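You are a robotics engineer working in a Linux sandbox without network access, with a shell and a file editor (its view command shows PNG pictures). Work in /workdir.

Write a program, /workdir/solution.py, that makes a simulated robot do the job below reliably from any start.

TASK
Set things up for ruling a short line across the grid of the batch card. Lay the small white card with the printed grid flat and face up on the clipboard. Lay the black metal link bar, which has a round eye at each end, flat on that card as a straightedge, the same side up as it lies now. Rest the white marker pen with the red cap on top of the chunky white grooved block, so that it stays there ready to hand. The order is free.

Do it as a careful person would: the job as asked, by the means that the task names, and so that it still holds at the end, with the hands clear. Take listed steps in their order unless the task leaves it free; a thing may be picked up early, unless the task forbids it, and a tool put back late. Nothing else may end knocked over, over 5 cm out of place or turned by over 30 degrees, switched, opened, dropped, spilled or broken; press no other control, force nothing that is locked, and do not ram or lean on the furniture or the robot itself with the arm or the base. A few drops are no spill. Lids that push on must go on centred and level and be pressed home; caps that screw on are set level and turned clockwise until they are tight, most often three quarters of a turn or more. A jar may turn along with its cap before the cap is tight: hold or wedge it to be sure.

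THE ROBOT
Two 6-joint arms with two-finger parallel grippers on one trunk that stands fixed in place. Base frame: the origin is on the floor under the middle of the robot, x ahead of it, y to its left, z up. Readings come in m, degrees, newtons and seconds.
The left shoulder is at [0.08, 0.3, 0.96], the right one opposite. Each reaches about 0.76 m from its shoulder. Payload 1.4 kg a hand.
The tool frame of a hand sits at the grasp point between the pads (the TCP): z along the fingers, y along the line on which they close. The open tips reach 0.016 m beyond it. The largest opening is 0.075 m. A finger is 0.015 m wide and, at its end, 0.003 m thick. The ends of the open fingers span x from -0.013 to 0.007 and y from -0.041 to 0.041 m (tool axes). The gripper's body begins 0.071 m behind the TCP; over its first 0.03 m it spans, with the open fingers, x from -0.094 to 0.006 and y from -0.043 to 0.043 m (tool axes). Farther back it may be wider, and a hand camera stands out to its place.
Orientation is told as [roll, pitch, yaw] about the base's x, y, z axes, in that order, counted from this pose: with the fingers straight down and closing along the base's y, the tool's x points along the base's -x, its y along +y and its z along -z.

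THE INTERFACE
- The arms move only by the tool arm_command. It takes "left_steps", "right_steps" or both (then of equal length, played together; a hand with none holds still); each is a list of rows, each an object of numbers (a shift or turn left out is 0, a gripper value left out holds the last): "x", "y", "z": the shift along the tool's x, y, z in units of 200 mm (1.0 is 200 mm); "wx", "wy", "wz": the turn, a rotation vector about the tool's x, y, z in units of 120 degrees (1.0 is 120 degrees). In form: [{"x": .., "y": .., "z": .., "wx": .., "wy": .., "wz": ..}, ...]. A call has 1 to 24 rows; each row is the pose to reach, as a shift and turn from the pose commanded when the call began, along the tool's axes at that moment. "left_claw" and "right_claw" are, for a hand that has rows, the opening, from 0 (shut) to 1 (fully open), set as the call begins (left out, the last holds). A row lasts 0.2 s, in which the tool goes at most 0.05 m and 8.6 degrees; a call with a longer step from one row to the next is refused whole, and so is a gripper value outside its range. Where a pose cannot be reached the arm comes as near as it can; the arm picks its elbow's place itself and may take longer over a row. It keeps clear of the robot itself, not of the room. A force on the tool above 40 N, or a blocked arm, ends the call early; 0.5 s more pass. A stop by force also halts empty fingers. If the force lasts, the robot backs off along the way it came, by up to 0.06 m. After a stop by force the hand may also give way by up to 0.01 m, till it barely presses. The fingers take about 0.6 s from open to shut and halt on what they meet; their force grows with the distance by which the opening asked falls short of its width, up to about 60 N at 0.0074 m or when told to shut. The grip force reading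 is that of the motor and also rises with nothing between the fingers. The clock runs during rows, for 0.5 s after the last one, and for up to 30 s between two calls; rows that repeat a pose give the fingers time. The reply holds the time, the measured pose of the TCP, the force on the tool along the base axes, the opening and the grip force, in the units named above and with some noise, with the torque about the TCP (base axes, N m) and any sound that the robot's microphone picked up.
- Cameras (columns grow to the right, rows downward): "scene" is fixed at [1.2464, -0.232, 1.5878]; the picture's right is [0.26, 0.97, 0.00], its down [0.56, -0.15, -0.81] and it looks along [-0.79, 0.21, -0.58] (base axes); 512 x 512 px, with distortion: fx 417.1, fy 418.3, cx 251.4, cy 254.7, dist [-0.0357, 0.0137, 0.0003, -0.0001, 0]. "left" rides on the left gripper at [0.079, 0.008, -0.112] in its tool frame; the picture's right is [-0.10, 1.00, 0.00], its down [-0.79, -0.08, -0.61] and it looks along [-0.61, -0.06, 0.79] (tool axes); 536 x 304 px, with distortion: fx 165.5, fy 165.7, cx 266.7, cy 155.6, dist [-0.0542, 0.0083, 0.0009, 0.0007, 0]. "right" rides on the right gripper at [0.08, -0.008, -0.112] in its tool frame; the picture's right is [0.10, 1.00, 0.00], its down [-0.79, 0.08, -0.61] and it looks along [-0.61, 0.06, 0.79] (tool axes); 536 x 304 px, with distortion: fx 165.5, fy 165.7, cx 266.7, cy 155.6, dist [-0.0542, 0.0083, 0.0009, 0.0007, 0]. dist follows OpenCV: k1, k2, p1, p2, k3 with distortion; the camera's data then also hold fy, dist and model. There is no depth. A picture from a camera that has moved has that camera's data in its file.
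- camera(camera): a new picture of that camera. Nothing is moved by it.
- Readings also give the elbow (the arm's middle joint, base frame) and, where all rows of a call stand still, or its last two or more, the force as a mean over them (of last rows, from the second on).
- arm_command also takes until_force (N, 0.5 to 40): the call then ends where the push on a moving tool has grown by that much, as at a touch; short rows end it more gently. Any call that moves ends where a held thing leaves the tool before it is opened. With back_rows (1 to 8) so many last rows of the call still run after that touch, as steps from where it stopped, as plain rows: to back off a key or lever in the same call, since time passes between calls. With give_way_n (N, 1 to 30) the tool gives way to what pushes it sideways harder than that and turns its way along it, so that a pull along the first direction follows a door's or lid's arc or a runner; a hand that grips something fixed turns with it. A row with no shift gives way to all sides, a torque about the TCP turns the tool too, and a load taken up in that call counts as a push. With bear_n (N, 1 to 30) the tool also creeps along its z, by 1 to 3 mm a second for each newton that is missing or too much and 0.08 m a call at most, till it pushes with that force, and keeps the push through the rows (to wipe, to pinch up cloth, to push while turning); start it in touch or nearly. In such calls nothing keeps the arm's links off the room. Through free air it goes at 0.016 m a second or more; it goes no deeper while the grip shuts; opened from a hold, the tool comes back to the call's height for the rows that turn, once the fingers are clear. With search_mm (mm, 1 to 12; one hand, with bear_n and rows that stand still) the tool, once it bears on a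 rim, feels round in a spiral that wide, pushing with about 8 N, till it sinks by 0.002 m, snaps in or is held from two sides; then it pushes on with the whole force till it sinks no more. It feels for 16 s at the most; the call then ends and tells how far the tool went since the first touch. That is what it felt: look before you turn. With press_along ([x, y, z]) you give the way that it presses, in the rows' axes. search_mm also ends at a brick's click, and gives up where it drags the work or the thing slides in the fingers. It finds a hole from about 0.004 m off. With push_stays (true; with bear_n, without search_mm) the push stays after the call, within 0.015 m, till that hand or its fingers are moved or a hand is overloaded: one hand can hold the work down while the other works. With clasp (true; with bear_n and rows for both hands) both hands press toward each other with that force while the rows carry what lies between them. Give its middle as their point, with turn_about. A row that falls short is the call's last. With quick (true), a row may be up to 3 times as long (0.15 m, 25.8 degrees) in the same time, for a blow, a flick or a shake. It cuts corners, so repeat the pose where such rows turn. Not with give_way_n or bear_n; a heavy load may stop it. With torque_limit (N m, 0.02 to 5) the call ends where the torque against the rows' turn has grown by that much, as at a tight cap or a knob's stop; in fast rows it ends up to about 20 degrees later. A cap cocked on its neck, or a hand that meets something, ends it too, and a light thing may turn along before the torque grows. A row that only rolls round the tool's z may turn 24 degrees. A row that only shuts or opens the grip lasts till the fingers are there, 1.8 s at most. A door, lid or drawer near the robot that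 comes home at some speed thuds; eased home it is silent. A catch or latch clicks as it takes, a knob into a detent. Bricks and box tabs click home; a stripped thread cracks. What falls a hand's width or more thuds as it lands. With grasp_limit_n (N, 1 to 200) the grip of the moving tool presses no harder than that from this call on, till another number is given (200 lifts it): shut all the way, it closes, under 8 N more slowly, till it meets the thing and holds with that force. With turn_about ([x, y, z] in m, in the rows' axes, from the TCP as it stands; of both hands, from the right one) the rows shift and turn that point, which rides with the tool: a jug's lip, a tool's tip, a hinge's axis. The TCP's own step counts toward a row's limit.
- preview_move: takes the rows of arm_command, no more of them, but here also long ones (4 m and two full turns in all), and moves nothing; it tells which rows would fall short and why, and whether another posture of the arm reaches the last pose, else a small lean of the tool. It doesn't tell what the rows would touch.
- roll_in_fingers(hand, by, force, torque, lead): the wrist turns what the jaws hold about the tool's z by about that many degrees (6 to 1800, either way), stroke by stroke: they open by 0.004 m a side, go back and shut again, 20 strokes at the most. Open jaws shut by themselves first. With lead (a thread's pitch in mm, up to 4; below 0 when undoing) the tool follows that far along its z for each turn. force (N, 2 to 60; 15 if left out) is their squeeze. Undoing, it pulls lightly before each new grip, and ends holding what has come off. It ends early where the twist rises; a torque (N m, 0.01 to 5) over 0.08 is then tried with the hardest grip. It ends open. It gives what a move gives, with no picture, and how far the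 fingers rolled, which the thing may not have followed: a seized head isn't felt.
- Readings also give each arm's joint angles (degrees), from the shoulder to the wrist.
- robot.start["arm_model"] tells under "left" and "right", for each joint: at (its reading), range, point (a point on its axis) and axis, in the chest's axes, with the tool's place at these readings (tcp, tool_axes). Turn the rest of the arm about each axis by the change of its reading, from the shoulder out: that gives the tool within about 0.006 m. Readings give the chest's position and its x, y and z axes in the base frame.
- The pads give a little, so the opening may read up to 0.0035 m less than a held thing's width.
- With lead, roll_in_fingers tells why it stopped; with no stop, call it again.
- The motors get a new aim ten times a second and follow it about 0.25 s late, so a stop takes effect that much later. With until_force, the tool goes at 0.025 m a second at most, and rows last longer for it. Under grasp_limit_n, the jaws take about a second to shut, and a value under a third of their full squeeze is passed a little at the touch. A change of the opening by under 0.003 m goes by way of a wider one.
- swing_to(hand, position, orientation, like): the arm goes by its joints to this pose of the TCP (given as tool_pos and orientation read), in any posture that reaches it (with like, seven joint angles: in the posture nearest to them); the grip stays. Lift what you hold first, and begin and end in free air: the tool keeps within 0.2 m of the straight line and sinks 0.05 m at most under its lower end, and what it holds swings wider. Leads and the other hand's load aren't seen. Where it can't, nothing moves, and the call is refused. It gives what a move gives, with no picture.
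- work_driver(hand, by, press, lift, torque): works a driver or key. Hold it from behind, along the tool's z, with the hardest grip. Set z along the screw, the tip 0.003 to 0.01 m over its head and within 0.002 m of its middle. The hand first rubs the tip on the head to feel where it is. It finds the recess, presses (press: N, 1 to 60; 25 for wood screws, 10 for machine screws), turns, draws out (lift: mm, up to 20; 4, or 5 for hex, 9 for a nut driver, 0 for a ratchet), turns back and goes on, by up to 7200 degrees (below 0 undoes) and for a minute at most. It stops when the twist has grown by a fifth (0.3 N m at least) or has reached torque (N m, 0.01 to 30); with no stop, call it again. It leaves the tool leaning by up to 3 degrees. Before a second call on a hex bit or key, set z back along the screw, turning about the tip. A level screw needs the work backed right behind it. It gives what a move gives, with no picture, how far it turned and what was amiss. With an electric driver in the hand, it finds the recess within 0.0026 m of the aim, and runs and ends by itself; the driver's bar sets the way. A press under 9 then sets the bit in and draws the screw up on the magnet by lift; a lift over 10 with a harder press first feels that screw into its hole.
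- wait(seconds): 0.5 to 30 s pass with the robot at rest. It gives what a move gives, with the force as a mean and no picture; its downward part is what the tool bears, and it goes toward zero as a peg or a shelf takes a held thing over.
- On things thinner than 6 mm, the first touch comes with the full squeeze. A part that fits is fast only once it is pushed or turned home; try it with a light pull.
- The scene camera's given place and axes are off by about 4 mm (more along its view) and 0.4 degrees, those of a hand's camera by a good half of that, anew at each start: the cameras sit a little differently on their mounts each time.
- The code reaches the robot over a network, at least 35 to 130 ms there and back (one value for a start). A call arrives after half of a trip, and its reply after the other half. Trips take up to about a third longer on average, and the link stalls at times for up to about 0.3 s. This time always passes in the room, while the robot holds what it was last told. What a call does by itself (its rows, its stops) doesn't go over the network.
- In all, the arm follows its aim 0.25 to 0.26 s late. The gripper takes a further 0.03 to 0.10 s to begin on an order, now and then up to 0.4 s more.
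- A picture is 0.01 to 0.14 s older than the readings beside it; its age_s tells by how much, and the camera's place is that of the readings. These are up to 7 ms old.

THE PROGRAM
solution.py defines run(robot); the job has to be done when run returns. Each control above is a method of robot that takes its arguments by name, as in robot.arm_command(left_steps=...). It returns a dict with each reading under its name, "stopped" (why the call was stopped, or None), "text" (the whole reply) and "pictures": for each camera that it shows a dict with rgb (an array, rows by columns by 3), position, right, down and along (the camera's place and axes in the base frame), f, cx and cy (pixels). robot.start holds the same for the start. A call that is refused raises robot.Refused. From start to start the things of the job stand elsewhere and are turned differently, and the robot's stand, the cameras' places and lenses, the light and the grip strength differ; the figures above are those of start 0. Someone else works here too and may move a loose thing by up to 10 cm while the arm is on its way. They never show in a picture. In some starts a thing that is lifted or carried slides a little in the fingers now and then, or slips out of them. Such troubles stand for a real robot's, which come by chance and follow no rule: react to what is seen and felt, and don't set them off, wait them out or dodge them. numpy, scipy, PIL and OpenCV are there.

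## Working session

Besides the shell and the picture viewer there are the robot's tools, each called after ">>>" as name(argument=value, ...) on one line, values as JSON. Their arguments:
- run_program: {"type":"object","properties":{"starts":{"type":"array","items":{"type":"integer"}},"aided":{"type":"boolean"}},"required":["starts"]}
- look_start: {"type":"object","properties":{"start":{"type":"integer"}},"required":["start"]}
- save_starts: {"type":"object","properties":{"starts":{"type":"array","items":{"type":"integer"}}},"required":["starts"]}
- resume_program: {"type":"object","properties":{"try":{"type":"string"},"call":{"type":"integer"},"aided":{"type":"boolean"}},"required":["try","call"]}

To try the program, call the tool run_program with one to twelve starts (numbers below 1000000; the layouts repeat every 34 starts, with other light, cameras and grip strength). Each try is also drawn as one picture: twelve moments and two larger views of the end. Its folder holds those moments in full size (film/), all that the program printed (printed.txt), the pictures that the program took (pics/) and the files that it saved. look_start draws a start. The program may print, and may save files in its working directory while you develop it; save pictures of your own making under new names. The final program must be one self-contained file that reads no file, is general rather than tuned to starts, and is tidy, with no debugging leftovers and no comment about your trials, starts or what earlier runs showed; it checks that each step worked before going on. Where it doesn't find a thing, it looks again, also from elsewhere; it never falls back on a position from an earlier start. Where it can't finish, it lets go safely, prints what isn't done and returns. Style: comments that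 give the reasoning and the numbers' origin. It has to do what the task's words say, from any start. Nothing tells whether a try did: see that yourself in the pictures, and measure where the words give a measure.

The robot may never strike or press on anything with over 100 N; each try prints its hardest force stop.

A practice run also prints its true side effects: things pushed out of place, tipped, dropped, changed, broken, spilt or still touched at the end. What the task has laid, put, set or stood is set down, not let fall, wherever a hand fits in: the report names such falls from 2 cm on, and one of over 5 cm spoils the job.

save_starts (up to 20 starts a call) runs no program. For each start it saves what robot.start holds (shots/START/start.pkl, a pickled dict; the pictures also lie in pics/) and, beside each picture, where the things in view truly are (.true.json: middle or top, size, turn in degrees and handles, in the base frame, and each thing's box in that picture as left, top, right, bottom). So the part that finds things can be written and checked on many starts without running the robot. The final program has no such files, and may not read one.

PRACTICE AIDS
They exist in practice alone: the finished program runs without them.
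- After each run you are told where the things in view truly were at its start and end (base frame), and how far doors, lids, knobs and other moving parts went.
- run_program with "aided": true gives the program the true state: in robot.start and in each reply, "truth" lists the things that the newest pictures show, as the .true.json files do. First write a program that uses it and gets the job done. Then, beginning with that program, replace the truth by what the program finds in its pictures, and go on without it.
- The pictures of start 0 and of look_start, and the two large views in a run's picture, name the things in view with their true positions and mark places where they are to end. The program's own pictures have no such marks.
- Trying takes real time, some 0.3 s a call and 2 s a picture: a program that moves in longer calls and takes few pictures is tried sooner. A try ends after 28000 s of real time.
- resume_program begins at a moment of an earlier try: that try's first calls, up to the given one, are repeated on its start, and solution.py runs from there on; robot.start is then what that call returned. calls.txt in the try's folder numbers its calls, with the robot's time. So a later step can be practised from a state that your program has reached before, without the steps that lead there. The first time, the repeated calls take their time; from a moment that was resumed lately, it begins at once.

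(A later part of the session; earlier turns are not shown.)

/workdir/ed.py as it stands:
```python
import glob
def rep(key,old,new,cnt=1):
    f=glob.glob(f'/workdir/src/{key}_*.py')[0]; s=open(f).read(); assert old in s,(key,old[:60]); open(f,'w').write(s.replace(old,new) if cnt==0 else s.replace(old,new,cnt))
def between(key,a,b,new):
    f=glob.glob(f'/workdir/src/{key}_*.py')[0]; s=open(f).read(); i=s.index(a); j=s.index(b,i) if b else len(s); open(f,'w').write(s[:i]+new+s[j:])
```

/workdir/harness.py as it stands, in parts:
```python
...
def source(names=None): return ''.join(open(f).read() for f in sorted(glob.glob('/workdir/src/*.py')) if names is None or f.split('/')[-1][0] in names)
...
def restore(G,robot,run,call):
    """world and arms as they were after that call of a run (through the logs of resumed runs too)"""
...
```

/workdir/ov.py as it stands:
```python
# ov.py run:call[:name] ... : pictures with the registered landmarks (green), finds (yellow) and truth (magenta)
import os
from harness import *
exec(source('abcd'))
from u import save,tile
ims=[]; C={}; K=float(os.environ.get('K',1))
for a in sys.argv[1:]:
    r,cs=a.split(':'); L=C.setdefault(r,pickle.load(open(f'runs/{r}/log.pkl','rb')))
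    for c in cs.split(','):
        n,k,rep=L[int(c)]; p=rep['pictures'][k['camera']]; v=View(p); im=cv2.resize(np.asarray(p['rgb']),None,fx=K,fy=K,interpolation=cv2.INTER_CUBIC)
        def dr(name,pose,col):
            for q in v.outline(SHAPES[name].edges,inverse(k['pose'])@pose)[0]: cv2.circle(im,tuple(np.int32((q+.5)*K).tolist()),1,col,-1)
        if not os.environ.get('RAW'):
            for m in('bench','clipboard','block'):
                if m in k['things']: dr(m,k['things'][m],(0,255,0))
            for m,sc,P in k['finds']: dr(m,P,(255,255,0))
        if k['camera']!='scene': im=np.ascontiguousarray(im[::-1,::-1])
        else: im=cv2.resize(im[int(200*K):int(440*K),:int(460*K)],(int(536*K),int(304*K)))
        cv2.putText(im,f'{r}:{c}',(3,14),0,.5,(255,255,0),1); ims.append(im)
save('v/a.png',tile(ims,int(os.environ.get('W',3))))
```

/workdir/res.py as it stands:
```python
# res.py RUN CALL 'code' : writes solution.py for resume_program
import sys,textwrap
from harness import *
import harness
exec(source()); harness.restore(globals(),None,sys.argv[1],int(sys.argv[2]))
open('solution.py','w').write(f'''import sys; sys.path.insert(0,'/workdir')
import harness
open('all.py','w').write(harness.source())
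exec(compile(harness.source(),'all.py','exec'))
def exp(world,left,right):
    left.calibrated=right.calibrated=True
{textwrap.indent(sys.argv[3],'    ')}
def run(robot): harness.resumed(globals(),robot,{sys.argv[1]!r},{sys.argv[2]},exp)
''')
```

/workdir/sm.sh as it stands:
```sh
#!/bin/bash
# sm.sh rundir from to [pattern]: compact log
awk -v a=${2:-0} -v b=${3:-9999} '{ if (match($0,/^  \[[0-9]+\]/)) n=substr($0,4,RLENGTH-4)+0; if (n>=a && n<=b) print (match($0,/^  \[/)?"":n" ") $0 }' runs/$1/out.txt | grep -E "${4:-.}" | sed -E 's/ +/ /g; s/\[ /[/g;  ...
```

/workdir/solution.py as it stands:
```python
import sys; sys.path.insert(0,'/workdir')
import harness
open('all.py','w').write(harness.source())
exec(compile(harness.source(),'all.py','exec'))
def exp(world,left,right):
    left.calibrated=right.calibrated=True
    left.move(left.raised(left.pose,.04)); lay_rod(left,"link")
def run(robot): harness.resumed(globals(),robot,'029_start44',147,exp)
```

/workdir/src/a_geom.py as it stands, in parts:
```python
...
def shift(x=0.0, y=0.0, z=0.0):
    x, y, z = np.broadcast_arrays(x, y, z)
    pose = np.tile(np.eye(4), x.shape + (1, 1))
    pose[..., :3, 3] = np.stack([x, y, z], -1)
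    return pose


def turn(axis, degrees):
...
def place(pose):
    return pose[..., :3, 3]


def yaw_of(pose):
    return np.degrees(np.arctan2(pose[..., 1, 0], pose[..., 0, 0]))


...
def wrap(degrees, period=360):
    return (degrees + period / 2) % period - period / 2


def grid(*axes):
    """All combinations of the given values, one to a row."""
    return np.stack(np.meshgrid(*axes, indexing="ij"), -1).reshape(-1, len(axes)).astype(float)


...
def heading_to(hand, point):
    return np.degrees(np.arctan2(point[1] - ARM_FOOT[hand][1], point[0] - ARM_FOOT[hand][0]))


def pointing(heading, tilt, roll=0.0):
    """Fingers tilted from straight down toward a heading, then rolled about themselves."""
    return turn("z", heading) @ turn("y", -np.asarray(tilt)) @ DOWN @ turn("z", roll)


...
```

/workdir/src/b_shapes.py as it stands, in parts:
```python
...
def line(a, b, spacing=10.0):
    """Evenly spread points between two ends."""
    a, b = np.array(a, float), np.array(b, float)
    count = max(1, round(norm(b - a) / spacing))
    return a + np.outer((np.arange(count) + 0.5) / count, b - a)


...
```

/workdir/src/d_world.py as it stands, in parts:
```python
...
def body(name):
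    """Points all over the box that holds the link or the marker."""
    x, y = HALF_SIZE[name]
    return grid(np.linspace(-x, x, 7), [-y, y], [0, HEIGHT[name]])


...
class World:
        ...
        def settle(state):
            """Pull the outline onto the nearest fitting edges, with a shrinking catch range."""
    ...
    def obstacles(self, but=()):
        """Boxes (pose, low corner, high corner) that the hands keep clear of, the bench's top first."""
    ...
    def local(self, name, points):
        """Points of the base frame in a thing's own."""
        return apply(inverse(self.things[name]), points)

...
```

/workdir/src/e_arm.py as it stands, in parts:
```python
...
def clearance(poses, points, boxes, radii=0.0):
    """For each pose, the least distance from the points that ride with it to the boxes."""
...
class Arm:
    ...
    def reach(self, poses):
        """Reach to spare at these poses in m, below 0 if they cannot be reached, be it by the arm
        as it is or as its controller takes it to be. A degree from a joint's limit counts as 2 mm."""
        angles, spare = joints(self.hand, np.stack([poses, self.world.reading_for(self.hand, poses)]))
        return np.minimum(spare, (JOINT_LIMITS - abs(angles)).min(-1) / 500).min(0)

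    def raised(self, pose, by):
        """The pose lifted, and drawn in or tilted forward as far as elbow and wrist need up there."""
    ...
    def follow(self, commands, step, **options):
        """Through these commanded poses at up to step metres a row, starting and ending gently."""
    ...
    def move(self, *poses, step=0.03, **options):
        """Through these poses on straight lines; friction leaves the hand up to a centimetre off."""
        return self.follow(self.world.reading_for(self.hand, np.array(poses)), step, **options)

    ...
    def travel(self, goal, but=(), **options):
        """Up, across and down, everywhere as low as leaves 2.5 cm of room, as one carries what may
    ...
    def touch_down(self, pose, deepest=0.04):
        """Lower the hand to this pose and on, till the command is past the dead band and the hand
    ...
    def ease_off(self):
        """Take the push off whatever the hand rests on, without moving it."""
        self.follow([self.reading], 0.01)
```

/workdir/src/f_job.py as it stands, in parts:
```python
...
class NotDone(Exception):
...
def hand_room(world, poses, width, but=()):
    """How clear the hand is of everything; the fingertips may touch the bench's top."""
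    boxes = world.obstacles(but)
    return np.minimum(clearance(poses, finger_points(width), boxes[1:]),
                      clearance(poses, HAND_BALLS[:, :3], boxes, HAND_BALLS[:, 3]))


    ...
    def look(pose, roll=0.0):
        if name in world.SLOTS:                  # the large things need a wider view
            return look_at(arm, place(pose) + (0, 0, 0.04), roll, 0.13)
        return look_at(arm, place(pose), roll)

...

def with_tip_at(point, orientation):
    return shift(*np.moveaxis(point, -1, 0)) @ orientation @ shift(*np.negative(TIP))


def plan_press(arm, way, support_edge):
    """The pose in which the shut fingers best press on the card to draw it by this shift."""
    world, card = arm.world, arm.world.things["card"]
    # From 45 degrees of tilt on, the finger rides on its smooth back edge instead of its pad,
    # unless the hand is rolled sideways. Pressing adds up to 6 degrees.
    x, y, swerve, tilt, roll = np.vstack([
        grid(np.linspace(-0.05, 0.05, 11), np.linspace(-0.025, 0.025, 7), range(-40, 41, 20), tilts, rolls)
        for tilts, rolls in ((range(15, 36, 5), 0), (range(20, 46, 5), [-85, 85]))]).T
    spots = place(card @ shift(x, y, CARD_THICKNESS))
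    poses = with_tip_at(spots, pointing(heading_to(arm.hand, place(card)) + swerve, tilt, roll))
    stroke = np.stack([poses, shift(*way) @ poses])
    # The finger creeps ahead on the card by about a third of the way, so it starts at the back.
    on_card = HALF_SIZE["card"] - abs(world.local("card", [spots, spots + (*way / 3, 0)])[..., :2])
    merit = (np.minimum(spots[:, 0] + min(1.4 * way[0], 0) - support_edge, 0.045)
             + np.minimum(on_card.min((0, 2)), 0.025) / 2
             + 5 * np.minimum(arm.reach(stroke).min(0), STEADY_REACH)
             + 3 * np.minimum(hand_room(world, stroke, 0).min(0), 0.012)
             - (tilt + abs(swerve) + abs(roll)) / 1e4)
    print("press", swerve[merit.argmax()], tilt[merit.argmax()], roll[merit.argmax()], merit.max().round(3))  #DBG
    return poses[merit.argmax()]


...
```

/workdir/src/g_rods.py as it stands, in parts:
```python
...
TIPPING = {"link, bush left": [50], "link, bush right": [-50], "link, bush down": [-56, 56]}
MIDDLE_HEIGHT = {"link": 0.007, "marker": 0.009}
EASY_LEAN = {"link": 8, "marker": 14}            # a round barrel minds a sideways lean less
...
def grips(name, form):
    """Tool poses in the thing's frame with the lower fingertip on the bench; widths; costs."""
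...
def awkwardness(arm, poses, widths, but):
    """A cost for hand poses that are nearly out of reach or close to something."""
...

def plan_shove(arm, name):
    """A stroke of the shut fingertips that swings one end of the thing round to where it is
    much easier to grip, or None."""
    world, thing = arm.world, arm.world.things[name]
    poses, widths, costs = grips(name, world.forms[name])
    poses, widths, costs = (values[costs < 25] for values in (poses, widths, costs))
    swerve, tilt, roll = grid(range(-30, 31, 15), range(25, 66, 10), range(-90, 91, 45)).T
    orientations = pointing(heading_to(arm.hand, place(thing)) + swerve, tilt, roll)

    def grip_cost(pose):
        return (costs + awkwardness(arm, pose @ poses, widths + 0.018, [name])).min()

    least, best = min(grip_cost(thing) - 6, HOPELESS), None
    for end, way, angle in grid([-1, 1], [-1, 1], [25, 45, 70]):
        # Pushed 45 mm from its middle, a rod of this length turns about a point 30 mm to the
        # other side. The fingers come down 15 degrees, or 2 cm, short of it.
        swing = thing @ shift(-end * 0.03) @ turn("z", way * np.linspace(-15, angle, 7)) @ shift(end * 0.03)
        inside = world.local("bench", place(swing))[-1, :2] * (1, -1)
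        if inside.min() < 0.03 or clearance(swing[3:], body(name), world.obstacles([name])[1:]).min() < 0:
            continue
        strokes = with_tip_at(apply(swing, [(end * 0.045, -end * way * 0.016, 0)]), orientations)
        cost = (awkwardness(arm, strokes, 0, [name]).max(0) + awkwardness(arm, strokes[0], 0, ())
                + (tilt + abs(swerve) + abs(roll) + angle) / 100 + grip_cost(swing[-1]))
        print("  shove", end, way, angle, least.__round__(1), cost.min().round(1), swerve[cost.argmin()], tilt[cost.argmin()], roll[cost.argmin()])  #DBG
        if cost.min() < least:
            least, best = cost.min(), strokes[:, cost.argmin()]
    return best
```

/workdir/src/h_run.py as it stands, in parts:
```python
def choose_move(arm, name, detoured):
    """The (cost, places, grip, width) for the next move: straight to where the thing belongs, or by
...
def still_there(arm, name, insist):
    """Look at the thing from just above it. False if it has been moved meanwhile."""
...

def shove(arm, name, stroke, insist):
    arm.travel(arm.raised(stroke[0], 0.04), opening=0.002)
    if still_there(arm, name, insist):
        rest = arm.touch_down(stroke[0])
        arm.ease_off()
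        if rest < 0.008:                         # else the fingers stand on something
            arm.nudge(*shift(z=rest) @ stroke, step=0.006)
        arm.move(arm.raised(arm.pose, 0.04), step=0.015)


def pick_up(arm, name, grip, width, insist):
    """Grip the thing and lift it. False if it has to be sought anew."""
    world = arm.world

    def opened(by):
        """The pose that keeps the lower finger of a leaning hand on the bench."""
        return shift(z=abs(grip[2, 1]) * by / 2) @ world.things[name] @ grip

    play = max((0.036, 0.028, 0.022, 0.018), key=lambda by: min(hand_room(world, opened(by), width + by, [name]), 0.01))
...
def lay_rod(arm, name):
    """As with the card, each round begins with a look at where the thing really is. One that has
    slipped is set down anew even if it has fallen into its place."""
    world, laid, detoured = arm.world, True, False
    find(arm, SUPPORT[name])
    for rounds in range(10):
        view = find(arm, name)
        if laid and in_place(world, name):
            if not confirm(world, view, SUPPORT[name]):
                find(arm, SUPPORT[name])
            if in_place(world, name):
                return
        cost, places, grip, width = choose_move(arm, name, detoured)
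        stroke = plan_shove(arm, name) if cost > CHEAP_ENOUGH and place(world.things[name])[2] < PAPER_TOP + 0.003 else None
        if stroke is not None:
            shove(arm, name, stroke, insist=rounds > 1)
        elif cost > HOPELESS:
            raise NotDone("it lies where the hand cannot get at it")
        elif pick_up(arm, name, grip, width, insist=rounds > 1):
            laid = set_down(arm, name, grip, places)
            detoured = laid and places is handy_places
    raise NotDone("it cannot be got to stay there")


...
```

```bash
cd /workdir && cat > t.py <<'E'
from harness import *
import harness,time
exec(source())
for r,c in (('029_start44',174),('029_start44',215),('022_start25',144)):
    w,arms=restore(globals(),None,r,c); a=arms['left']; print(r,c,place(w.things['bench'])*1000,place(w.things['link'])*1000,yaw_of(w.things['link']))
    t=time.time(); choose_move(a,'link',False); t1=time.time(); s=plan_shove(a,'link'); print(t1-t,time.time()-t1)
    if s is not None: print(a.reach(s)*1000,hand_room(w,s,0,['link'])*1000,hand_room(w,s[0],0)*1000)
E
python t.py
```

```text
029_start44 174 [502.1 456.5 900. ] [746.1 385.4 900. ] 50.987580456841336
pick link 86.6 final_places [-55.1   4.7  20.3] -25.0 48.0
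  shove -1.0 -1.0 25.0 123.9 69.2 -30.0 55.0 45.0
  shove -1.0 -1.0 45.0 69.2 67.1 -30.0 55.0 45.0
  shove -1.0 -1.0 70.0 67.1 70.1 -30.0 55.0 45.0
  shove -1.0 1.0 25.0 67.1 64072.8 -30.0 55.0 45.0
  shove -1.0 1.0 45.0 67.1 64141.2 -30.0 55.0 45.0
  shove -1.0 1.0 70.0 67.1 64178.4 -30.0 65.0 45.0
  shove 1.0 -1.0 25.0 67.1 49.2 -15.0 65.0 45.0
  shove 1.0 -1.0 45.0 49.2 53.0 -30.0 65.0 90.0
  shove 1.0 -1.0 70.0 49.2 123.1 -30.0 65.0 90.0
  shove 1.0 1.0 25.0 49.2 211.7 -30.0 65.0 90.0
  shove 1.0 1.0 45.0 49.2 64090.4 -30.0 65.0 90.0
  shove 1.0 1.0 70.0 49.2 85.1 -30.0 65.0 90.0
1.8428308963775635 0.7454066276550293
[41.6 34.  26.8 20.2 14.2  9.   4.5] [ 5.8  7.9 10.7 10.7  7.1  1.1 -5.6] 5.794273242354393
029_start44 215 [501.9 456.4 900. ] [763.3 383.6 900. ] 77.85308731114254
pick link 191.6 final_places [-49.3   9.4  20.4] -30.0 51.0
  shove -1.0 -1.0 25.0 200 305.4 -15.0 65.0 45.0
  shove -1.0 -1.0 45.0 200 190.3 -15.0 65.0 45.0
  shove -1.0 -1.0 70.0 190.3 186.6 -15.0 65.0 45.0
  shove -1.0 1.0 25.0 186.6 64284.1 0.0 55.0 -90.0
  shove -1.0 1.0 45.0 186.6 64251.5 15.0 65.0 -90.0
  shove -1.0 1.0 70.0 186.6 128142.2 15.0 65.0 -90.0
  shove 1.0 -1.0 25.0 186.6 64069.7 -15.0 65.0 90.0
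  shove 1.0 -1.0 45.0 186.6 247.5 -15.0 65.0 90.0
  shove 1.0 -1.0 70.0 186.6 64093.5 -15.0 65.0 90.0
  shove 1.0 1.0 25.0 186.6 64116.1 -15.0 65.0 90.0
  shove 1.0 1.0 45.0 186.6 70.4 -15.0 65.0 90.0
  shove 1.0 1.0 70.0 70.4 59.7 -15.0 65.0 90.0
1.3752071857452393 0.6932549476623535
[ 7.7 21.6 37.9 38.6 38.6 39.  40. ] [-3.9 -3.9 -3.9 -3.9 -3.9 -3.9 -3.9] -7.816176861524582
022_start25 144 [451.1 454.9 900. ] [737.2 398.6 900. ] 53.09161302877241
pick link 45.4 final_places [-50.1   6.6  20.4] -20.0 42.0
  shove -1.0 -1.0 25.0 38.5 42.6 -30.0 65.0 90.0
  shove -1.0 -1.0 45.0 38.5 41.9 -30.0 65.0 90.0
  shove -1.0 1.0 25.0 38.5 64043.7 -15.0 45.0 45.0
  shove -1.0 1.0 45.0 38.5 64094.7 -30.0 55.0 45.0
  shove -1.0 1.0 70.0 38.5 64082.3 -30.0 55.0 90.0
  shove 1.0 -1.0 25.0 38.5 16.9 -15.0 55.0 90.0
  shove 1.0 -1.0 45.0 16.9 20.0 -15.0 55.0 90.0
  shove 1.0 -1.0 70.0 16.9 49.5 -30.0 65.0 90.0
  shove 1.0 1.0 25.0 16.9 237.2 -15.0 65.0 90.0
  shove 1.0 1.0 45.0 16.9 70.6 -15.0 65.0 90.0
  shove 1.0 1.0 70.0 16.9 53.9 -15.0 65.0 90.0
2.0262463092803955 0.7337484359741211
[27.2 27.7 28.4 27.3 21.1 15.6 10.8] [13.9 13.9 13.9 13.9 13.9 13.9 13.9] 13.935560137033463
```

```bash
cd /workdir && cat > e.py <<'E'
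from ed import *
between('g','def plan_shove',None,'''def plan_drag(arm):
    """A (press, shift) with which a fingertip draws the link to where it is much easier to
    grip, or None. This takes less reach than a grip, and no room beside the link."""
    world, link = arm.world, arm.world.things["link"]
    poses, widths, costs = grips("link", "link")
    poses, widths, costs = (values[costs < 25] for values in (poses, widths, costs))
    orientations = pointing(heading_to(arm.hand, place(link)) + PRESSES[:, 0], *PRESSES[:, 1:].T)

    def grip_cost(pose):
        return (costs + awkwardness(arm, pose @ poses, widths + 0.018, ["link"])).min()

    least, best = min(grip_cost(link) - 6, HOPELESS), None
    for along, course, length in grid([-0.045, 0.015], range(0, 360, 30), [0.04, 0.09]):
        # The link trails behind the finger like a cart; its sliding radius is about 4 cm.
        lever, way = CENTRE_OF_MASS - along, np.outer(np.linspace(0, length, 6), turn("z", course)[:3, 0])
        askew = wrap(yaw_of(link) - course - 180 * (lever > 0))
        swing = np.degrees(2 * np.arctan(np.tan(np.radians(askew) / 2) * np.exp(-norm(way, axis=1) * abs(lever) / (lever**2 + 0.04**2)))) - askew
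        track = shift(*way.T) @ link @ shift(along) @ turn("z", swing) @ shift(-along)
        inside = world.local("bench", place(track))[-1, :2] * (1, -1)
        if inside.min() < 0.04 or clearance(track[2:], body("link"), world.obstacles(["link"])[1:]).min() < 0:
            continue
        presses = with_tip_at(place(link @ shift(along, 0, 2 * MIDDLE_HEIGHT["link"])), orientations)
        cost = (awkwardness(arm, shift(*way.T)[:, None] @ presses, 0, ["link"]).max(0)
                + abs(PRESSES).sum(1) / 100 + grip_cost(track[-1]))
        print("  drag", along, course, length, round(least, 1), cost.min().round(1), PRESSES[cost.argmin()], place(track[-1]) * 1000, yaw_of(track[-1]).round())  #DBG
        if cost.min() < least:
            least, best = cost.min(), (presses[cost.argmin()], way[-1])
    return best

''')
rep('g','MIDDLE_HEIGHT =','CENTRE_OF_MASS = 0.01               # of the link, along it\nMIDDLE_HEIGHT =')
between('f','    # From 45 degrees of tilt on','    spots = place(card','''    x, y, index = grid(np.linspace(-0.05, 0.05, 11), np.linspace(-0.025, 0.025, 7), range(len(PRESSES))).T
    swerve, tilt, roll = PRESSES[index.astype(int)].T
''')
rep('f','''

def with_tip_at''','''# The (swerve from the arm's heading, tilt, roll) in which a fingertip can draw a thing along.
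# From 45 degrees of tilt on it rides on its smooth back edge instead of its pad, unless the
# hand is rolled sideways. Pressing adds up to 6 degrees.
PRESSES = np.vstack([grid(range(-40, 41, 20), range(15, 36, 5), 0), grid(range(-40, 41, 20), range(20, 46, 5), [-85, 85])])


def with_tip_at''')
between('h','def shove(','def pick_up','''def drag_link(arm, press, way, insist):
    world = arm.world
    link = world.things["link"]
    arm.travel(arm.raised(press, 0.035), opening=0.002)
    if still_there(arm, "link", insist):
        press = world.things["link"] @ inverse(link) @ press
        arm.settle(arm.raised(press, 0.02))
        arm.touch_down(press, 0.01)
        world.look(arm.hand)  #DBG
        arm.follow([shift(*way) @ arm.command], 0.008)
        world.look(arm.hand)  #DBG
        arm.ease_off()
        arm.move(arm.raised(arm.pose, 0.04), step=0.015)
        world.things["link"] = shift(*way) @ link


''')
between('h','        stroke = plan_shove','        elif cost > HOPELESS','''        flat_link = world.forms[name] == "link" and place(world.things[name])[2] < PAPER_TOP + 0.003
        drag = cost > CHEAP_ENOUGH and flat_link and plan_drag(arm)
        if drag:
            drag_link(arm, *drag, insist=rounds > 1)
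''')
E
python e.py; sed -i 's/s=plan_shove(a,.link.)/s=plan_drag(a)/; /if s is not None/d' t.py; python t.py; grep -n -A3 -B3 'STAND_OFF = ' src/f_job.py
```

```text
029_start44 174 [502.1 456.5 900. ] [746.1 385.4 900. ] 50.987580456841336
pick link 86.6 final_places [-55.1   4.7  20.3] -25.0 48.0
  drag -0.045 0.0 0.04 123.9 128075.5 [-20.  45.  85.] [769.4 393.9 900. ] 75.0
  drag -0.045 0.0 0.09 123.9 128232.1 [-20.  45.  85.] [793.4 393.  900. ] 109.0
  drag -0.045 30.0 0.04 123.9 128060.7 [-20.  45.  85.] [772.7 410.6 900. ] 63.0
  drag -0.045 90.0 0.04 123.9 38.4 [ 20.  40. -85.] [756.5 413.3 900. ] 31.0
  drag -0.045 120.0 0.04 38.4 22.7 [  0.  40. -85.] [738.8 403.5 900. ] 24.0
  drag -0.045 150.0 0.04 22.7 21.7 [  0.  40. -85.] [723.6 390.  900. ] 26.0
  drag -0.045 150.0 0.09 21.7 8.4 [  0.  40. -85.] [684.8 397.5 900. ] 3.0
  drag -0.045 180.0 0.04 8.4 35.8 [  0.  40. -85.] [715.5 374.9 900. ] 33.0
  drag -0.045 180.0 0.09 8.4 21.8 [  0.  40. -85.] [670.4 364.7 900. ] 19.0
  drag -0.045 300.0 0.04 8.4 64077.8 [  0.  45. -85.] [750.4 358.9 900. ] 74.0
  drag -0.045 300.0 0.09 8.4 128108.4 [-20.  45.  85.] [760.  317.4 900. ] 93.0
  drag -0.045 330.0 0.04 8.4 128069.3 [-20.  45.  85.] [761.8 374.4 900. ] 78.0
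  drag -0.045 330.0 0.09 8.4 128168.1 [-20.  45.  85.] [783.1 348.6 900. ] 106.0
  drag 0.015 0.0 0.04 8.4 128122.8 [ 20.  45. -85.] [785.1 386.3 900. ] 46.0
  drag 0.015 0.0 0.09 8.4 128329.8 [ 20.  45. -85.] [834.  387.4 900. ] 40.0
  drag 0.015 30.0 0.04 8.4 128116.7 [ 20.  45. -85.] [780.3 405.8 900. ] 49.0
  drag 0.015 150.0 0.04 8.4 64116.6 [ 20.  45. -85.] [712.9 404.3 900. ] 58.0
  drag 0.015 180.0 0.04 8.4 64092.0 [ 20.  45. -85.] [707.3 384.5 900. ] 57.0
  drag 0.015 180.0 0.09 8.4 64038.9 [ 20.  45. -85.] [659.  383.5 900. ] 64.0
  drag 0.015 300.0 0.04 8.4 64105.1 [-20.  45.  85.] [764.8 351.9 900. ] 44.0
  drag 0.015 300.0 0.09 8.4 128116.5 [-20.  45.  85.] [788.3 310.3 900. ] 36.0
  drag 0.015 330.0 0.04 8.4 64278.5 [-20.  45.  85.] [779.4 366.6 900. ] 44.0
  drag 0.015 330.0 0.09 8.4 128242.7 [-20.  45.  85.] [821.3 343.2 900. ] 36.0
1.8496057987213135 1.0210189819335938
029_start44 215 [501.9 456.4 900. ] [763.3 383.6 900. ] 77.85308731114254
pick link 191.6 final_places [-49.3   9.4  20.4] -30.0 51.0
  drag -0.045 0.0 0.04 200 128185.6 [-20.  45.  85.] [782.3 383.1 900. ] 105.0
  drag -0.045 0.0 0.09 200 128304.2 [-20.  45.  85.] [812.6 372.  900. ] 134.0
  drag -0.045 30.0 0.04 200 128202.0 [-20.  45.  85.] [779.9 403.8 900. ] 101.0
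  drag -0.045 30.0 0.09 200 128269.8 [-20.  45.  85.] [800.2 416.7 900. ] 135.0
  drag -0.045 120.0 0.04 200 64206.3 [-20.  45.  85.] [758.8 411.7 900. ] 56.0
  drag -0.045 150.0 0.04 200 64156.5 [-20.  45.  85.] [747.6 394.5 900. ] 51.0
  drag -0.045 150.0 0.09 200 64030.4 [-20.  45.  85.] [718.1 400.3 900. ] 20.0
  drag -0.045 180.0 0.04 200 64088.9 [-20.  45.  85.] [740.8 375.7 900. ] 53.0
  drag -0.045 240.0 0.04 200 64096.5 [-20.  45.  85.] [748.4 347.6 900. ] 71.0
  drag -0.045 270.0 0.04 200 128085.0 [-20.  45.  85.] [759.8 344.2 900. ] 82.0
  drag -0.045 270.0 0.09 200 128092.3 [-20.  45.  85.] [757.1 294.5 900. ] 86.0
  drag -0.045 300.0 0.04 200 128139.5 [-20.  45.  85.] [771.5 349.9 900. ] 93.0
  drag -0.045 330.0 0.04 200 128174.0 [-20.  45.  85.] [779.7 363.7 900. ] 101.0
  drag -0.045 330.0 0.09 200 128260.2 [-20.  45.  85.] [808.  332.8 900. ] 122.0
  drag 0.015 0.0 0.04 200 128199.8 [ 20.  45. -85.] [801.6 384.1 900. ] 71.0
  drag 0.015 0.0 0.09 200 128447.8 [ 20.  45. -85.] [849.7 384.9 900. ] 63.0
  drag 0.015 30.0 0.04 200 128190.1 [ 20.  45. -85.] [796.7 403.9 900. ] 73.0
  drag 0.015 150.0 0.04 200 128071.5 [ 20.  45. -85.] [730.4 403.3 900. ] 84.0
  drag 0.015 180.0 0.04 200 64106.1 [ 20.  45. -85.] [725.1 383.3 900. ] 85.0
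  drag 0.015 180.0 0.09 200 64067.1 [ 20.  45. -85.] [677.4 383.3 900. ] 94.0
  drag 0.015 210.0 0.04 200 128071.6 [ 20.  45. -85.] [730.1 363.4 900. ] 83.0
  drag 0.015 240.0 0.04 200 128077.1 [ 20.  45. -85.] [743.9 348.8 900. ] 80.0
  drag 0.015 270.0 0.04 200 128087.7 [ 20.  45. -85.] [762.9 343.7 900. ] 76.0
  drag 0.015 270.0 0.09 200 128089.7 [ 20.  45. -85.] [762.4 293.8 900. ] 74.0
  drag 0.015 300.0 0.04 200 128125.9 [-20.  45.  85.] [782.1 349.3 900. ] 73.0
  drag 0.015 330.0 0.04 200 128173.2 [-20.  45.  85.] [796.3 364.1 900. ] 71.0
  drag 0.015 330.0 0.09 200 128350.3 [-20.  45.  85.] [837.5 340.  900. ] 62.0
1.385866403579712 1.0852770805358887
022_start25 144 [451.1 454.9 900. ] [737.2 398.6 900. ] 53.09161302877241
pick link 45.4 final_places [-50.1   6.6  20.4] -20.0 42.0
  drag -0.045 0.0 0.04 38.5 64063.5 [ 20.  45. -85.] [759.8 406.6 900. ] 78.0
  drag -0.045 0.0 0.09 38.5 128175.6 [-20.  45.  85.] [784.  404.6 900. ] 111.0
  drag -0.045 150.0 0.04 38.5 9.3 [  0.  40. -85.] [715.4 403.5 900. ] 28.0
  drag -0.045 150.0 0.09 9.3 3.4 [  0.  40. -85.] [677.1 410.6 900. ] 4.0
  drag -0.045 180.0 0.04 3.4 16.3 [  0.  40. -85.] [707.2 388.1 900. ] 34.0
  drag -0.045 180.0 0.09 3.4 3.8 [  0.  40. -85.] [662.6 377.6 900. ] 19.0
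  drag -0.045 210.0 0.04 3.4 31.6 [  0.  40. -85.] [707.6 374.2 900. ] 44.0
  drag -0.045 210.0 0.09 3.4 21.6 [  0.  40. -85.] [667.7 345.4 900. ] 38.0
  drag -0.045 240.0 0.04 3.4 85.0 [  0.  40. -85.] [715.5 365.2 900. ] 56.0
  drag -0.045 270.0 0.04 3.4 133.5 [  0.  40. -85.] [728.1 363.9 900. ] 67.0
  drag -0.045 300.0 0.04 3.4 220.9 [  0.  40. -85.] [741.5 371.5 900. ] 75.0
  drag -0.045 300.0 0.09 3.4 128081.8 [  0.  45. -85.] [751.7 329.6 900. ] 94.0
  drag -0.045 330.0 0.04 3.4 64057.3 [  0.  45. -85.] [752.7 386.9 900. ] 80.0
  drag -0.045 330.0 0.09 3.4 128126.2 [-20.  45.  85.] [774.4 360.5 900. ] 108.0
  drag 0.015 0.0 0.04 3.4 64093.7 [ 20.  45. -85.] [776.1 399.5 900. ] 48.0
  drag 0.015 0.0 0.09 3.4 128266.6 [ 20.  45. -85.] [825.  400.7 900. ] 41.0
  drag 0.015 180.0 0.04 3.4 29.0 [ 20.  45. -85.] [698.5 397.8 900. ] 59.0
  drag 0.015 180.0 0.09 3.4 20.4 [-20.  45.  85.] [650.3 396.8 900. ] 67.0
  drag 0.015 210.0 0.04 3.4 30.3 [ 20.  45. -85.] [703.2 378.2 900. ] 56.0
  drag 0.015 210.0 0.09 3.4 30.1 [ 20.  45. -85.] [660.8 352.6 900. ] 60.0
  drag 0.015 240.0 0.04 3.4 68.3 [ 20.  45. -85.] [717.  364.1 900. ] 52.0
  drag 0.015 270.0 0.04 3.4 72.9 [ 20.  45. -85.] [736.3 359.4 900. ] 49.0
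  drag 0.015 300.0 0.04 3.4 64133.3 [-20.  45.  85.] [755.9 365.1 900. ] 46.0
  drag 0.015 300.0 0.09 3.4 64204.4 [-20.  45.  85.] [779.3 323.5 900. ] 38.0
  drag 0.015 330.0 0.04 3.4 64112.0 [-20.  45.  85.] [770.4 379.8 900. ] 46.0
  drag 0.015 330.0 0.09 3.4 128189.4 [-20.  45.  85.] [812.3 356.4 900. ] 38.0
1.9274165630340576 1.2331466674804688
156-CARD_THICKNESS = 0.0015
157-TIP = (0.003, 0.0, 0.016)            # the middle of the shut fingertips, in tool axes
158-PINCH_OPENING = 0.055                # keeps the lower finger above the rim's lower edge
159:STAND_OFF = 0.04                     # from the pinch, to clear the overhang on the way down
160-# The (swerve from the arm's heading, tilt, roll) in which a fingertip can draw a thing along.
161-# From 45 degrees of tilt on it rides on its smooth back edge instead of its pad, unless the
162-# hand is rolled sideways. Pressing adds up to 6 degrees.
```

```bash
cd /workdir && cat > e.py <<'E'
from ed import *
rep('g','grid([-0.045, 0.015], range(0, 360, 30), [0.04, 0.09])','grid([-0.045, 0.015], range(90, 271, 15), [0.04, 0.09])')
between('g','        print("  drag"','    return best','''        if cost.min() < least:
            least, best = cost.min(), (presses[cost.argmin()], way[-1])
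            print("  drag", along, course, length, round(least, 1), PRESSES[cost.argmin()], place(track[-1]) * 1000, yaw_of(track[-1]).round())  #DBG
''')
E
python e.py; python res.py 029_start44 174 'lay_rod(left,"link")'
```

```text
(no output)
```

>>> resume_program(try="029_start44", call=174, aided=true)

```text
start 44: the program ran to its end; ended at 482 s after 107 calls; force stops 0; side effects: none; picture: runs/031_start44/film.png
truly, at the start (base frame, m): index card middle [0.588, -0.237, 0.901], turned 88.0 degrees; clipboard middle [0.636, 0.038, 0.91], turned 2.0 degrees; link arm middle [0.672, 0.422, 0.907], turned 27.0 degrees; marker pen middle [0.62, 0.35, 0.909], turned 0.0 degrees; white nest block middle [0.597, 0.283, 0.935], turned 180.0 degrees; red tag middle [0.493, -0.045, 0.879], turned 0.0 degrees; near fixture clamp middle [0.587, -0.487, 1.013], turned to 31.0 degrees (shut 0.0, open 95.0); near fixture swing stop middle [0.72, -0.363, 1.043], turned to -90.0 degrees (shut -90.0, open 0.0); round sensor connector middle [0.732, -0.126, 0.911], turned 7.0 degrees; sensor lead middle [0.781, -0.45, 0.931]; black link arm bush middle [0.711, 0.441, 0.92], slid to 0.0 (shut 0.0, open 0.01)
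truly, at the end (base frame, m): index card middle [0.606, 0.063, 0.906], turned 150.0 degrees; clipboard middle [0.635, 0.036, 0.91], turned 2.0 degrees; link arm middle [0.611, 0.063, 0.914], turned -30.0 degrees; marker pen middle [0.6, 0.297, 0.969], turned 0.0 degrees; white nest block middle [0.597, 0.283, 0.935], turned 180.0 degrees; black link arm bush middle [0.649, 0.042, 0.926], slid to 0.0 (shut 0.0, open 0.01); red tag middle [0.493, -0.045, 0.879], turned 0.0 degrees; thin grey lead middle [0.79, 0.178, 0.906]; round sensor connector middle [0.732, -0.127, 0.911], turned 7.0 degrees; near fixture clamp middle [0.587, -0.487, 1.013], turned to 31.0 degrees (shut 0.0, open 95.0); white plug middle [0.886, -0.109, 0.951], turned -5.0 degrees; near fixture swing stop middle [0.72, -0.363, 1.043], turned to -90.0 degrees (shut -90.0, open 0.0)
truly, parts that move: near fixture clamp turns from 0 (shut) to 95 (open) degrees: 31 at the start, 31 to 31 on the way, 31 at the end; near fixture swing stop turns from -90 (shut) to 0 (open) degrees: -90 at the start, -90 to -90 on the way, -90 at the end; black link arm bush slides from 0 (shut) to 10 (open) mm: 0 at the start, 0 to 0 on the way, 0 at the end
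```

```bash
cd /workdir && ./sm.sh 031_start44 0 200 | grep -v 'pick_up/touch_down n1\|look left\|look_at\|set_down' | cut -c1-130 | head -50
```

```text
3 spot card ok 0.76 [608 61 904] 150 err [2 -2] 0
6 spot link ok 0.81 [745 386 900] 52 err [1 -0] -1
6 pick link 96 final_places [-55 4 20] -25 51.0
6 drag -0.045 90 0.04 38 [20 40 -85] [756 414 900] 32.0
6 drag -0.045 105 0.04 26 [0 40 -85] [747 410 900] 27.0
6 drag -0.045 120 0.04 22 [0 40 -85] [738 404 900] 25.0
6 drag -0.045 135 0.04 21 [0 40 -85] [730 398 900] 25.0
6 drag -0.045 135 0.09 11 [0 40 -85] [699 412 900] -3.0
6 drag -0.045 150 0.09 8 [0 40 -85] [684 398 900] 3.0
 [7] 308s drag_link/travel/move n17 [684 350 967] lead [1 0 -6] 0 F [-5 -1 -1] w 5 0 
9 spot link ok 0.59 [745 389 900] 45 err [1 2] -8
 [10] 313s drag_link/settle/nudge n5 [687 358 946] lead [0 1 -4] 0 F [-14 -3 -3] w 8 0 
 [11] 316s drag_link/touch_down n14 [703 361 932] lead [-0 1 -6] 0 F [-2 0 1] w 1 0 
 [12] 318s drag_link/touch_down n7 [706 361 927] lead [-3 0 -6] 1 F [-3 -1 1] w 1 0 
 [13] 320s drag_link/touch_down n7 [706 361 926] lead [-4 0 -10] 1 F [-3 -1 1] w 1 0 
 [14] 322s drag_link/touch_down n3 [707 361 926] lead [-6 0 -15] 2 F [8 2 2] w 1 0 
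16 TRUE link=[0.749, 0.387, 0.907] y56 t0
 [17] 328s exp/drag_link n17 [631 403 914] lead [-8 5 -4] 1 F [6 1 1] w 1 0 
19 TRUE link=[0.742, 0.39, 0.907] y59 t0
 [20] 331s drag_link/ease_off n3 [632 399 914] lead [-0 1 -0] 0 F [-1 0 0] w 1 0 
 [21] 332s drag_link/move n5 [632 398 942] lead [0 0 12] 1 F [0 -1 -3] w 1 0 
24 spot link ok 0.77 [740 390 900] 56 err [-1 0] -3
24 pick link 99 final_places [-53 4 19] -20 51.0
24 drag -0.045 105 0.04 24 [0 40 -85] [743 415 900] 32.0
24 drag -0.045 120 0.04 21 [0 40 -85] [734 410 900] 29.0
24 drag -0.045 135 0.04 21 [0 40 -85] [726 403 900] 29.0
24 drag -0.045 135 0.09 10 [0 40 -85] [696 416 900] 0.0
24 drag -0.045 150 0.09 8 [0 40 -85] [682 402 900] 5.0
 [25] 347s drag_link/travel/move n17 [685 355 965] lead [1 -2 -4] 0 F [8 2 2] w 4 0 
27 spot link ok 0.61 [746 395 900] 54 err [4 5] -5
 [28] 351s drag_link/settle/nudge n3 [693 356 949] lead [2 -1 -3] 0 F [-9 -2 -2] w 3 0 
 [29] 354s drag_link/touch_down n9 [708 358 931] lead [1 -1 -4] 0 F [-11 -2 -1] w 3 0 
 [30] 355s drag_link/touch_down n3 [711 358 930] lead [-2 -1 -9] 1 F [2 1 2] w 2 0 
 [31] 356s drag_link/touch_down n3 [713 357 929] lead [-6 -1 -13] 2 F [7 1 3] w 2 0 
33 TRUE link=[0.746, 0.39, 0.907] y61 t0
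 [34] 362s exp/drag_link n17 [640 398 928] lead [-12 2 -13] 3 F [7 0 2] w 2 0 
36 TRUE link=[0.694, 0.399, 0.907] y18 t0
 [37] 365s drag_link/ease_off n3 [641 395 929] lead [-0 1 -0] 0 F [-5 -1 -2] w 2 0 
 [38] 367s drag_link/move n5 [639 394 956] lead [1 0 12] 1 F [0 0 -2] w 2 0 
41 spot link ok 0.80 [691 399 900] 18 err [-2 0] -0
41 pick link 3 final_places [0 1 17] -10 48.0
 [42] 377s pick_up/travel/move n7 [677 401 971] lead [0 -2 -11] 1 F [-1 0 2] w 55 0 
44 spot link ok 0.78 [692 399 900] 18 err [-1 0] 0
 [45] 381s pick_up/settle/nudge n5 [685 399 938] lead [4 -0 -4] 0 F [-6 -1 0] w 55 0 
 [46] 382s pick_up/settle/nudge n1 [690 400 939] lead [1 -0 -4] 0 F [-8 -1 -2] w 55 0 
 [47] 382s pick_up/settle/nudge n1 [689 400 936] lead [0 -0 -2] 0 F [3 1 0] w 55 0 
 [48] 383s pick_up/settle/nudge n1 [686 400 935] lead [1 -0 7] 0 F [-4 0 -2] w 55 0 
 [49] 385s pick_up/touch_down n5 [693 401 929] lead [0 -0 -8] 0 F [-2 0 1] w 55 0 
 [55] 393s pick_up/take/grip n4 [694 402 919] lead [-1 -1 -13] 1 F [-3 -1 2] w 20 13 
 [56] 396s pick_up/move n9 [674 399 943] lead [3 -0 17] 2 F [-8 -2 -4] w 20 12 
```

```bash
cd /workdir && ./sm.sh 031_start44 56 200 'pick |TRUE|stop|take|spot' | cut -c1-130 | head -30; K=1.2 W=2 python ov.py 031_start44:9,16,27,33
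```

```text
 [57] 398s bring_over/travel/move n16 [637 303 1021] lead [0 0 0] 0 F [-6 0 -3] w 0 0 stopped in row 8 (left hand): the held thing
62 TRUE link=[0.663, 0.396, 0.907] y24 t0
62 spot link ok 0.83 [663 395 900] 24 err [0 -0] 0
62 pick link 12 final_places [1 4 20] -20 36.0
65 spot link ok 0.82 [661 397 900] 24 err [-1 1] 0
72 TRUE link=[0.667, 0.397, 0.907] y24 t0
75 TRUE link=[0.596, 0.408, 0.907] y15 t0
80 spot link ok 0.83 [595 408 900] 15 err [-0 0] 0
80 pick link 0 final_places [1 0 16] 0 42.0
83 spot link ok 0.80 [595 407 900] 15 err [-0 -0] -0
 [91] 458s pick_up/take/grip n4 [599 410 916] lead [-3 -6 -14] 2 F [-2 0 2] w 20 15 
95 TRUE link=[0.605, 0.073, 0.94] y-28 t3
95 spot card ok 0.44 [608 60 904] 150 err [2 -3] 0
102 TRUE link=[0.611, 0.063, 0.914] y-30 t0
107 spot link ok 0.81 [615 60 904] -29 err [4 -2] 1
107 spot card ok 0.49 [608 59 904] 151 err [2 -3] 1
```

View /workdir/v/a.png

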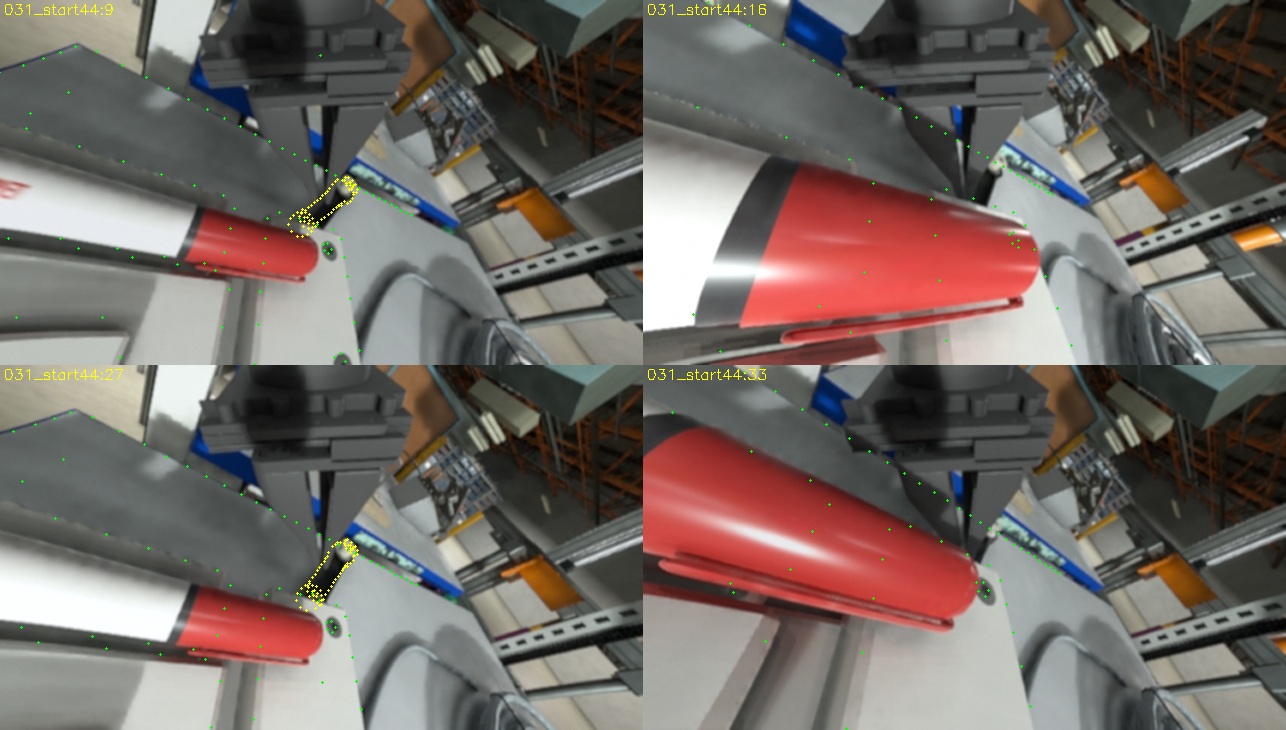

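```bash
cd /workdir && cat > e.py <<'E'
from ed import *
rep('g','''        presses = with_tip_at(place(link @ shift(along, 0, 2 * MIDDLE_HEIGHT["link"])), orientations)
''','''        # The finger creeps ahead on the link, so it starts 5 mm behind the middle line.
        presses = with_tip_at(place(link @ shift(along, 0, 0.014)) - 0.005 * way[-1] / length, orientations)
''')
rep('f','range(20, 46, 5), [-85, 85]','range(20, 61, 5), [-85, 85]')
E
python e.py; python res.py 029_start44 215 'lay_rod(left,"link")'
```

```text
(no output)
```

>>> resume_program(try="029_start44", call=215, aided=true)

```text
start 44: the program ran to its end; ended at 647 s after 151 calls; force stops 0; side effects: none; picture: runs/032_start44/film.png
truly, at the start (base frame, m): index card middle [0.588, -0.237, 0.901], turned 88.0 degrees; clipboard middle [0.636, 0.038, 0.91], turned 2.0 degrees; link arm middle [0.672, 0.422, 0.907], turned 27.0 degrees; marker pen middle [0.62, 0.35, 0.909], turned 0.0 degrees; white nest block middle [0.597, 0.283, 0.935], turned 180.0 degrees; red tag middle [0.493, -0.045, 0.879], turned 0.0 degrees; near fixture clamp middle [0.587, -0.487, 1.013], turned to 31.0 degrees (shut 0.0, open 95.0); near fixture swing stop middle [0.72, -0.363, 1.043], turned to -90.0 degrees (shut -90.0, open 0.0); round sensor connector middle [0.732, -0.126, 0.911], turned 7.0 degrees; sensor lead middle [0.781, -0.45, 0.931]; black link arm bush middle [0.711, 0.441, 0.92], slid to 0.0 (shut 0.0, open 0.01)
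truly, at the end (base frame, m): index card middle [0.606, 0.064, 0.906], turned 150.0 degrees; clipboard middle [0.635, 0.036, 0.91], turned 2.0 degrees; link arm middle [0.612, 0.061, 0.914], turned 146.0 degrees; marker pen middle [0.598, 0.292, 0.969], turned -2.0 degrees; white nest block middle [0.595, 0.278, 0.935], turned 178.0 degrees; black link arm bush middle [0.576, 0.085, 0.927], slid to 0.0 (shut 0.0, open 0.01); red tag middle [0.493, -0.045, 0.879], turned 0.0 degrees; thin grey lead middle [0.79, 0.178, 0.906]; round sensor connector middle [0.732, -0.127, 0.911], turned 7.0 degrees; near fixture clamp middle [0.587, -0.487, 1.013], turned to 31.0 degrees (shut 0.0, open 95.0); white plug middle [0.886, -0.109, 0.951], turned -5.0 degrees; near fixture swing stop middle [0.72, -0.363, 1.043], turned to -90.0 degrees (shut -90.0, open 0.0)
truly, parts that move: near fixture clamp turns from 0 (shut) to 95 (open) degrees: 31 at the start, 31 to 31 on the way, 31 at the end; near fixture swing stop turns from -90 (shut) to 0 (open) degrees: -90 at the start, -90 to -90 on the way, -90 at the end; black link arm bush slides from 0 (shut) to 10 (open) mm: 0 at the start, 0 to 0 on the way, 0 at the end
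```

```bash
cd /workdir && ./sm.sh 032_start44 0 200 | grep -v 'pick_up/touch_down n1\|look left\|look_at\|set_down\|settle' | cut -c1-130 | head -50
```

```text
3 spot card ok 0.76 [608 61 904] 150 err [2 -2] 0
6 spot link ok 0.81 [763 384 900] 79 err [1 -0] -0
6 pick link 185 final_places [-49 9 20] -30 51.0
6 drag -0.045 150 0.04 170 [0 50 -85] [747 395 900] 52.0
6 drag -0.045 150 0.09 61 [-40 60 85] [718 401 900] 21.0
6 drag -0.045 165 0.09 51 [0 50 -85] [708 382 900] 25.0
6 drag 0.015 165 0.09 31 [-20 60 85] [680 407 900] 94.0
 [7] 386s drag_link/travel/move n18 [756 395 966] lead [0 1 -9] 0 F [0 -1 2] w 2 0 
9 spot link ok 0.76 [764 384 900] 78 err [2 -0] -1
 [11] 390s drag_link/touch_down n3 [762 397 950] lead [-7 3 -28] 3 F [-2 0 4] w 1 0 
 [12] 391s drag_link/touch_down n1 [763 396 952] lead [-9 4 -34] 4 F [4 1 6] w 1 0 
 [15] 397s exp/drag_link n16 [670 421 913] lead [-2 2 3] 0 F [7 1 -1] w 2 0 
 [18] 400s drag_link/ease_off n1 [670 421 912] lead [-0 1 0] 0 F [1 2 1] w 2 0 
 [19] 401s drag_link/move n5 [668 420 940] lead [2 1 11] 1 F [1 0 -2] w 2 0 
22 spot link ok 0.73 [742 391 900] 75 err [-19 6] -4
22 pick link 129 final_places [-51 8 20] -30 51.0
22 drag -0.045 135 0.04 91 [0 45 -85] [732 410 900] 50.0
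22 drag -0.045 150 0.09 28 [0 45 -85] [696 407 900] 18.0
22 drag 0.015 165 0.04 27 [-20 60 85] [706 401 900] 82.0
22 drag 0.015 165 0.09 27 [-20 50 85] [660 414 900] 91.0
22 drag 0.015 180 0.09 23 [-20 60 85] [657 390 900] 91.0
 [23] 416s drag_link/travel/move n19 [737 408 967] lead [-0 -2 -11] 0 F [0 0 2] w 5 0 
25 spot link ok 0.63 [763 385 900] 77 err [1 0] -2
28 spot link ok 0.79 [763 383 900] 78 err [1 -1] -1
28 pick link 197 final_places [-49 9 20] -30 51.0
28 drag -0.045 135 0.04 185 [0 50 -85] [753 403 900] 52.0
28 drag -0.045 150 0.04 170 [0 50 -85] [748 394 900] 51.0
28 drag -0.045 150 0.09 58 [-40 60 85] [718 400 900] 20.0
28 drag -0.045 165 0.09 51 [0 50 -85] [708 381 900] 24.0
28 drag 0.015 165 0.09 31 [-20 60 85] [681 406 900] 93.0
 [29] 434s drag_link/travel/move n18 [757 396 967] lead [-0 0 -10] 0 F [-7 -1 0] w 7 0 
31 spot link ok 0.74 [763 385 900] 76 err [1 0] -3
 [36] 443s drag_link/touch_down n3 [758 397 950] lead [-8 4 -28] 3 F [8 2 4] w 1 0 
 [37] 444s drag_link/touch_down n1 [759 397 951] lead [-9 4 -33] 4 F [4 2 5] w 1 0 
 [40] 449s exp/drag_link n16 [665 422 913] lead [-2 2 4] 0 F [6 2 0] w 1 0 
 [43] 452s drag_link/ease_off n1 [666 422 912] lead [-0 1 0] 0 F [2 1 -1] w 1 0 
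 [44] 454s drag_link/move n5 [664 421 941] lead [1 0 11] 1 F [1 0 -2] w 1 0 
47 spot link ok 0.76 [761 384 900] 77 err [-0 -0] -2
47 pick link 196 final_places [-50 11 21] -35 45.0
47 drag -0.045 135 0.04 182 [0 50 -85] [751 404 900] 52.0
47 drag -0.045 150 0.04 173 [0 50 -85] [745 395 900] 50.0
47 drag -0.045 150 0.09 57 [-40 60 85] [716 400 900] 20.0
47 drag -0.045 165 0.09 51 [0 50 -85] [705 382 900] 24.0
47 drag 0.015 165 0.09 30 [-20 60 85] [678 407 900] 93.0
 [48] 469s drag_link/travel/move n19 [752 398 962] lead [3 -0 -5] 0 F [-3 -1 0] w 3 0 
50 spot link ok 0.63 [765 384 900] 77 err [3 -0] -2
 [54] 476s drag_link/touch_down n3 [759 400 950] lead [-6 -7 -28] 3 F [11 5 4] w 2 0 
 [55] 477s drag_link/touch_down n1 [759 400 950] lead [-7 -9 -33] 4 F [5 3 5] w 2 0 
 [58] 483s exp/drag_link n16 [667 411 912] lead [-2 2 4] 0 F [6 1 -1] w 2 0 
60 TRUE block=[0.597, 0.281, 0.935] y179 t0
```

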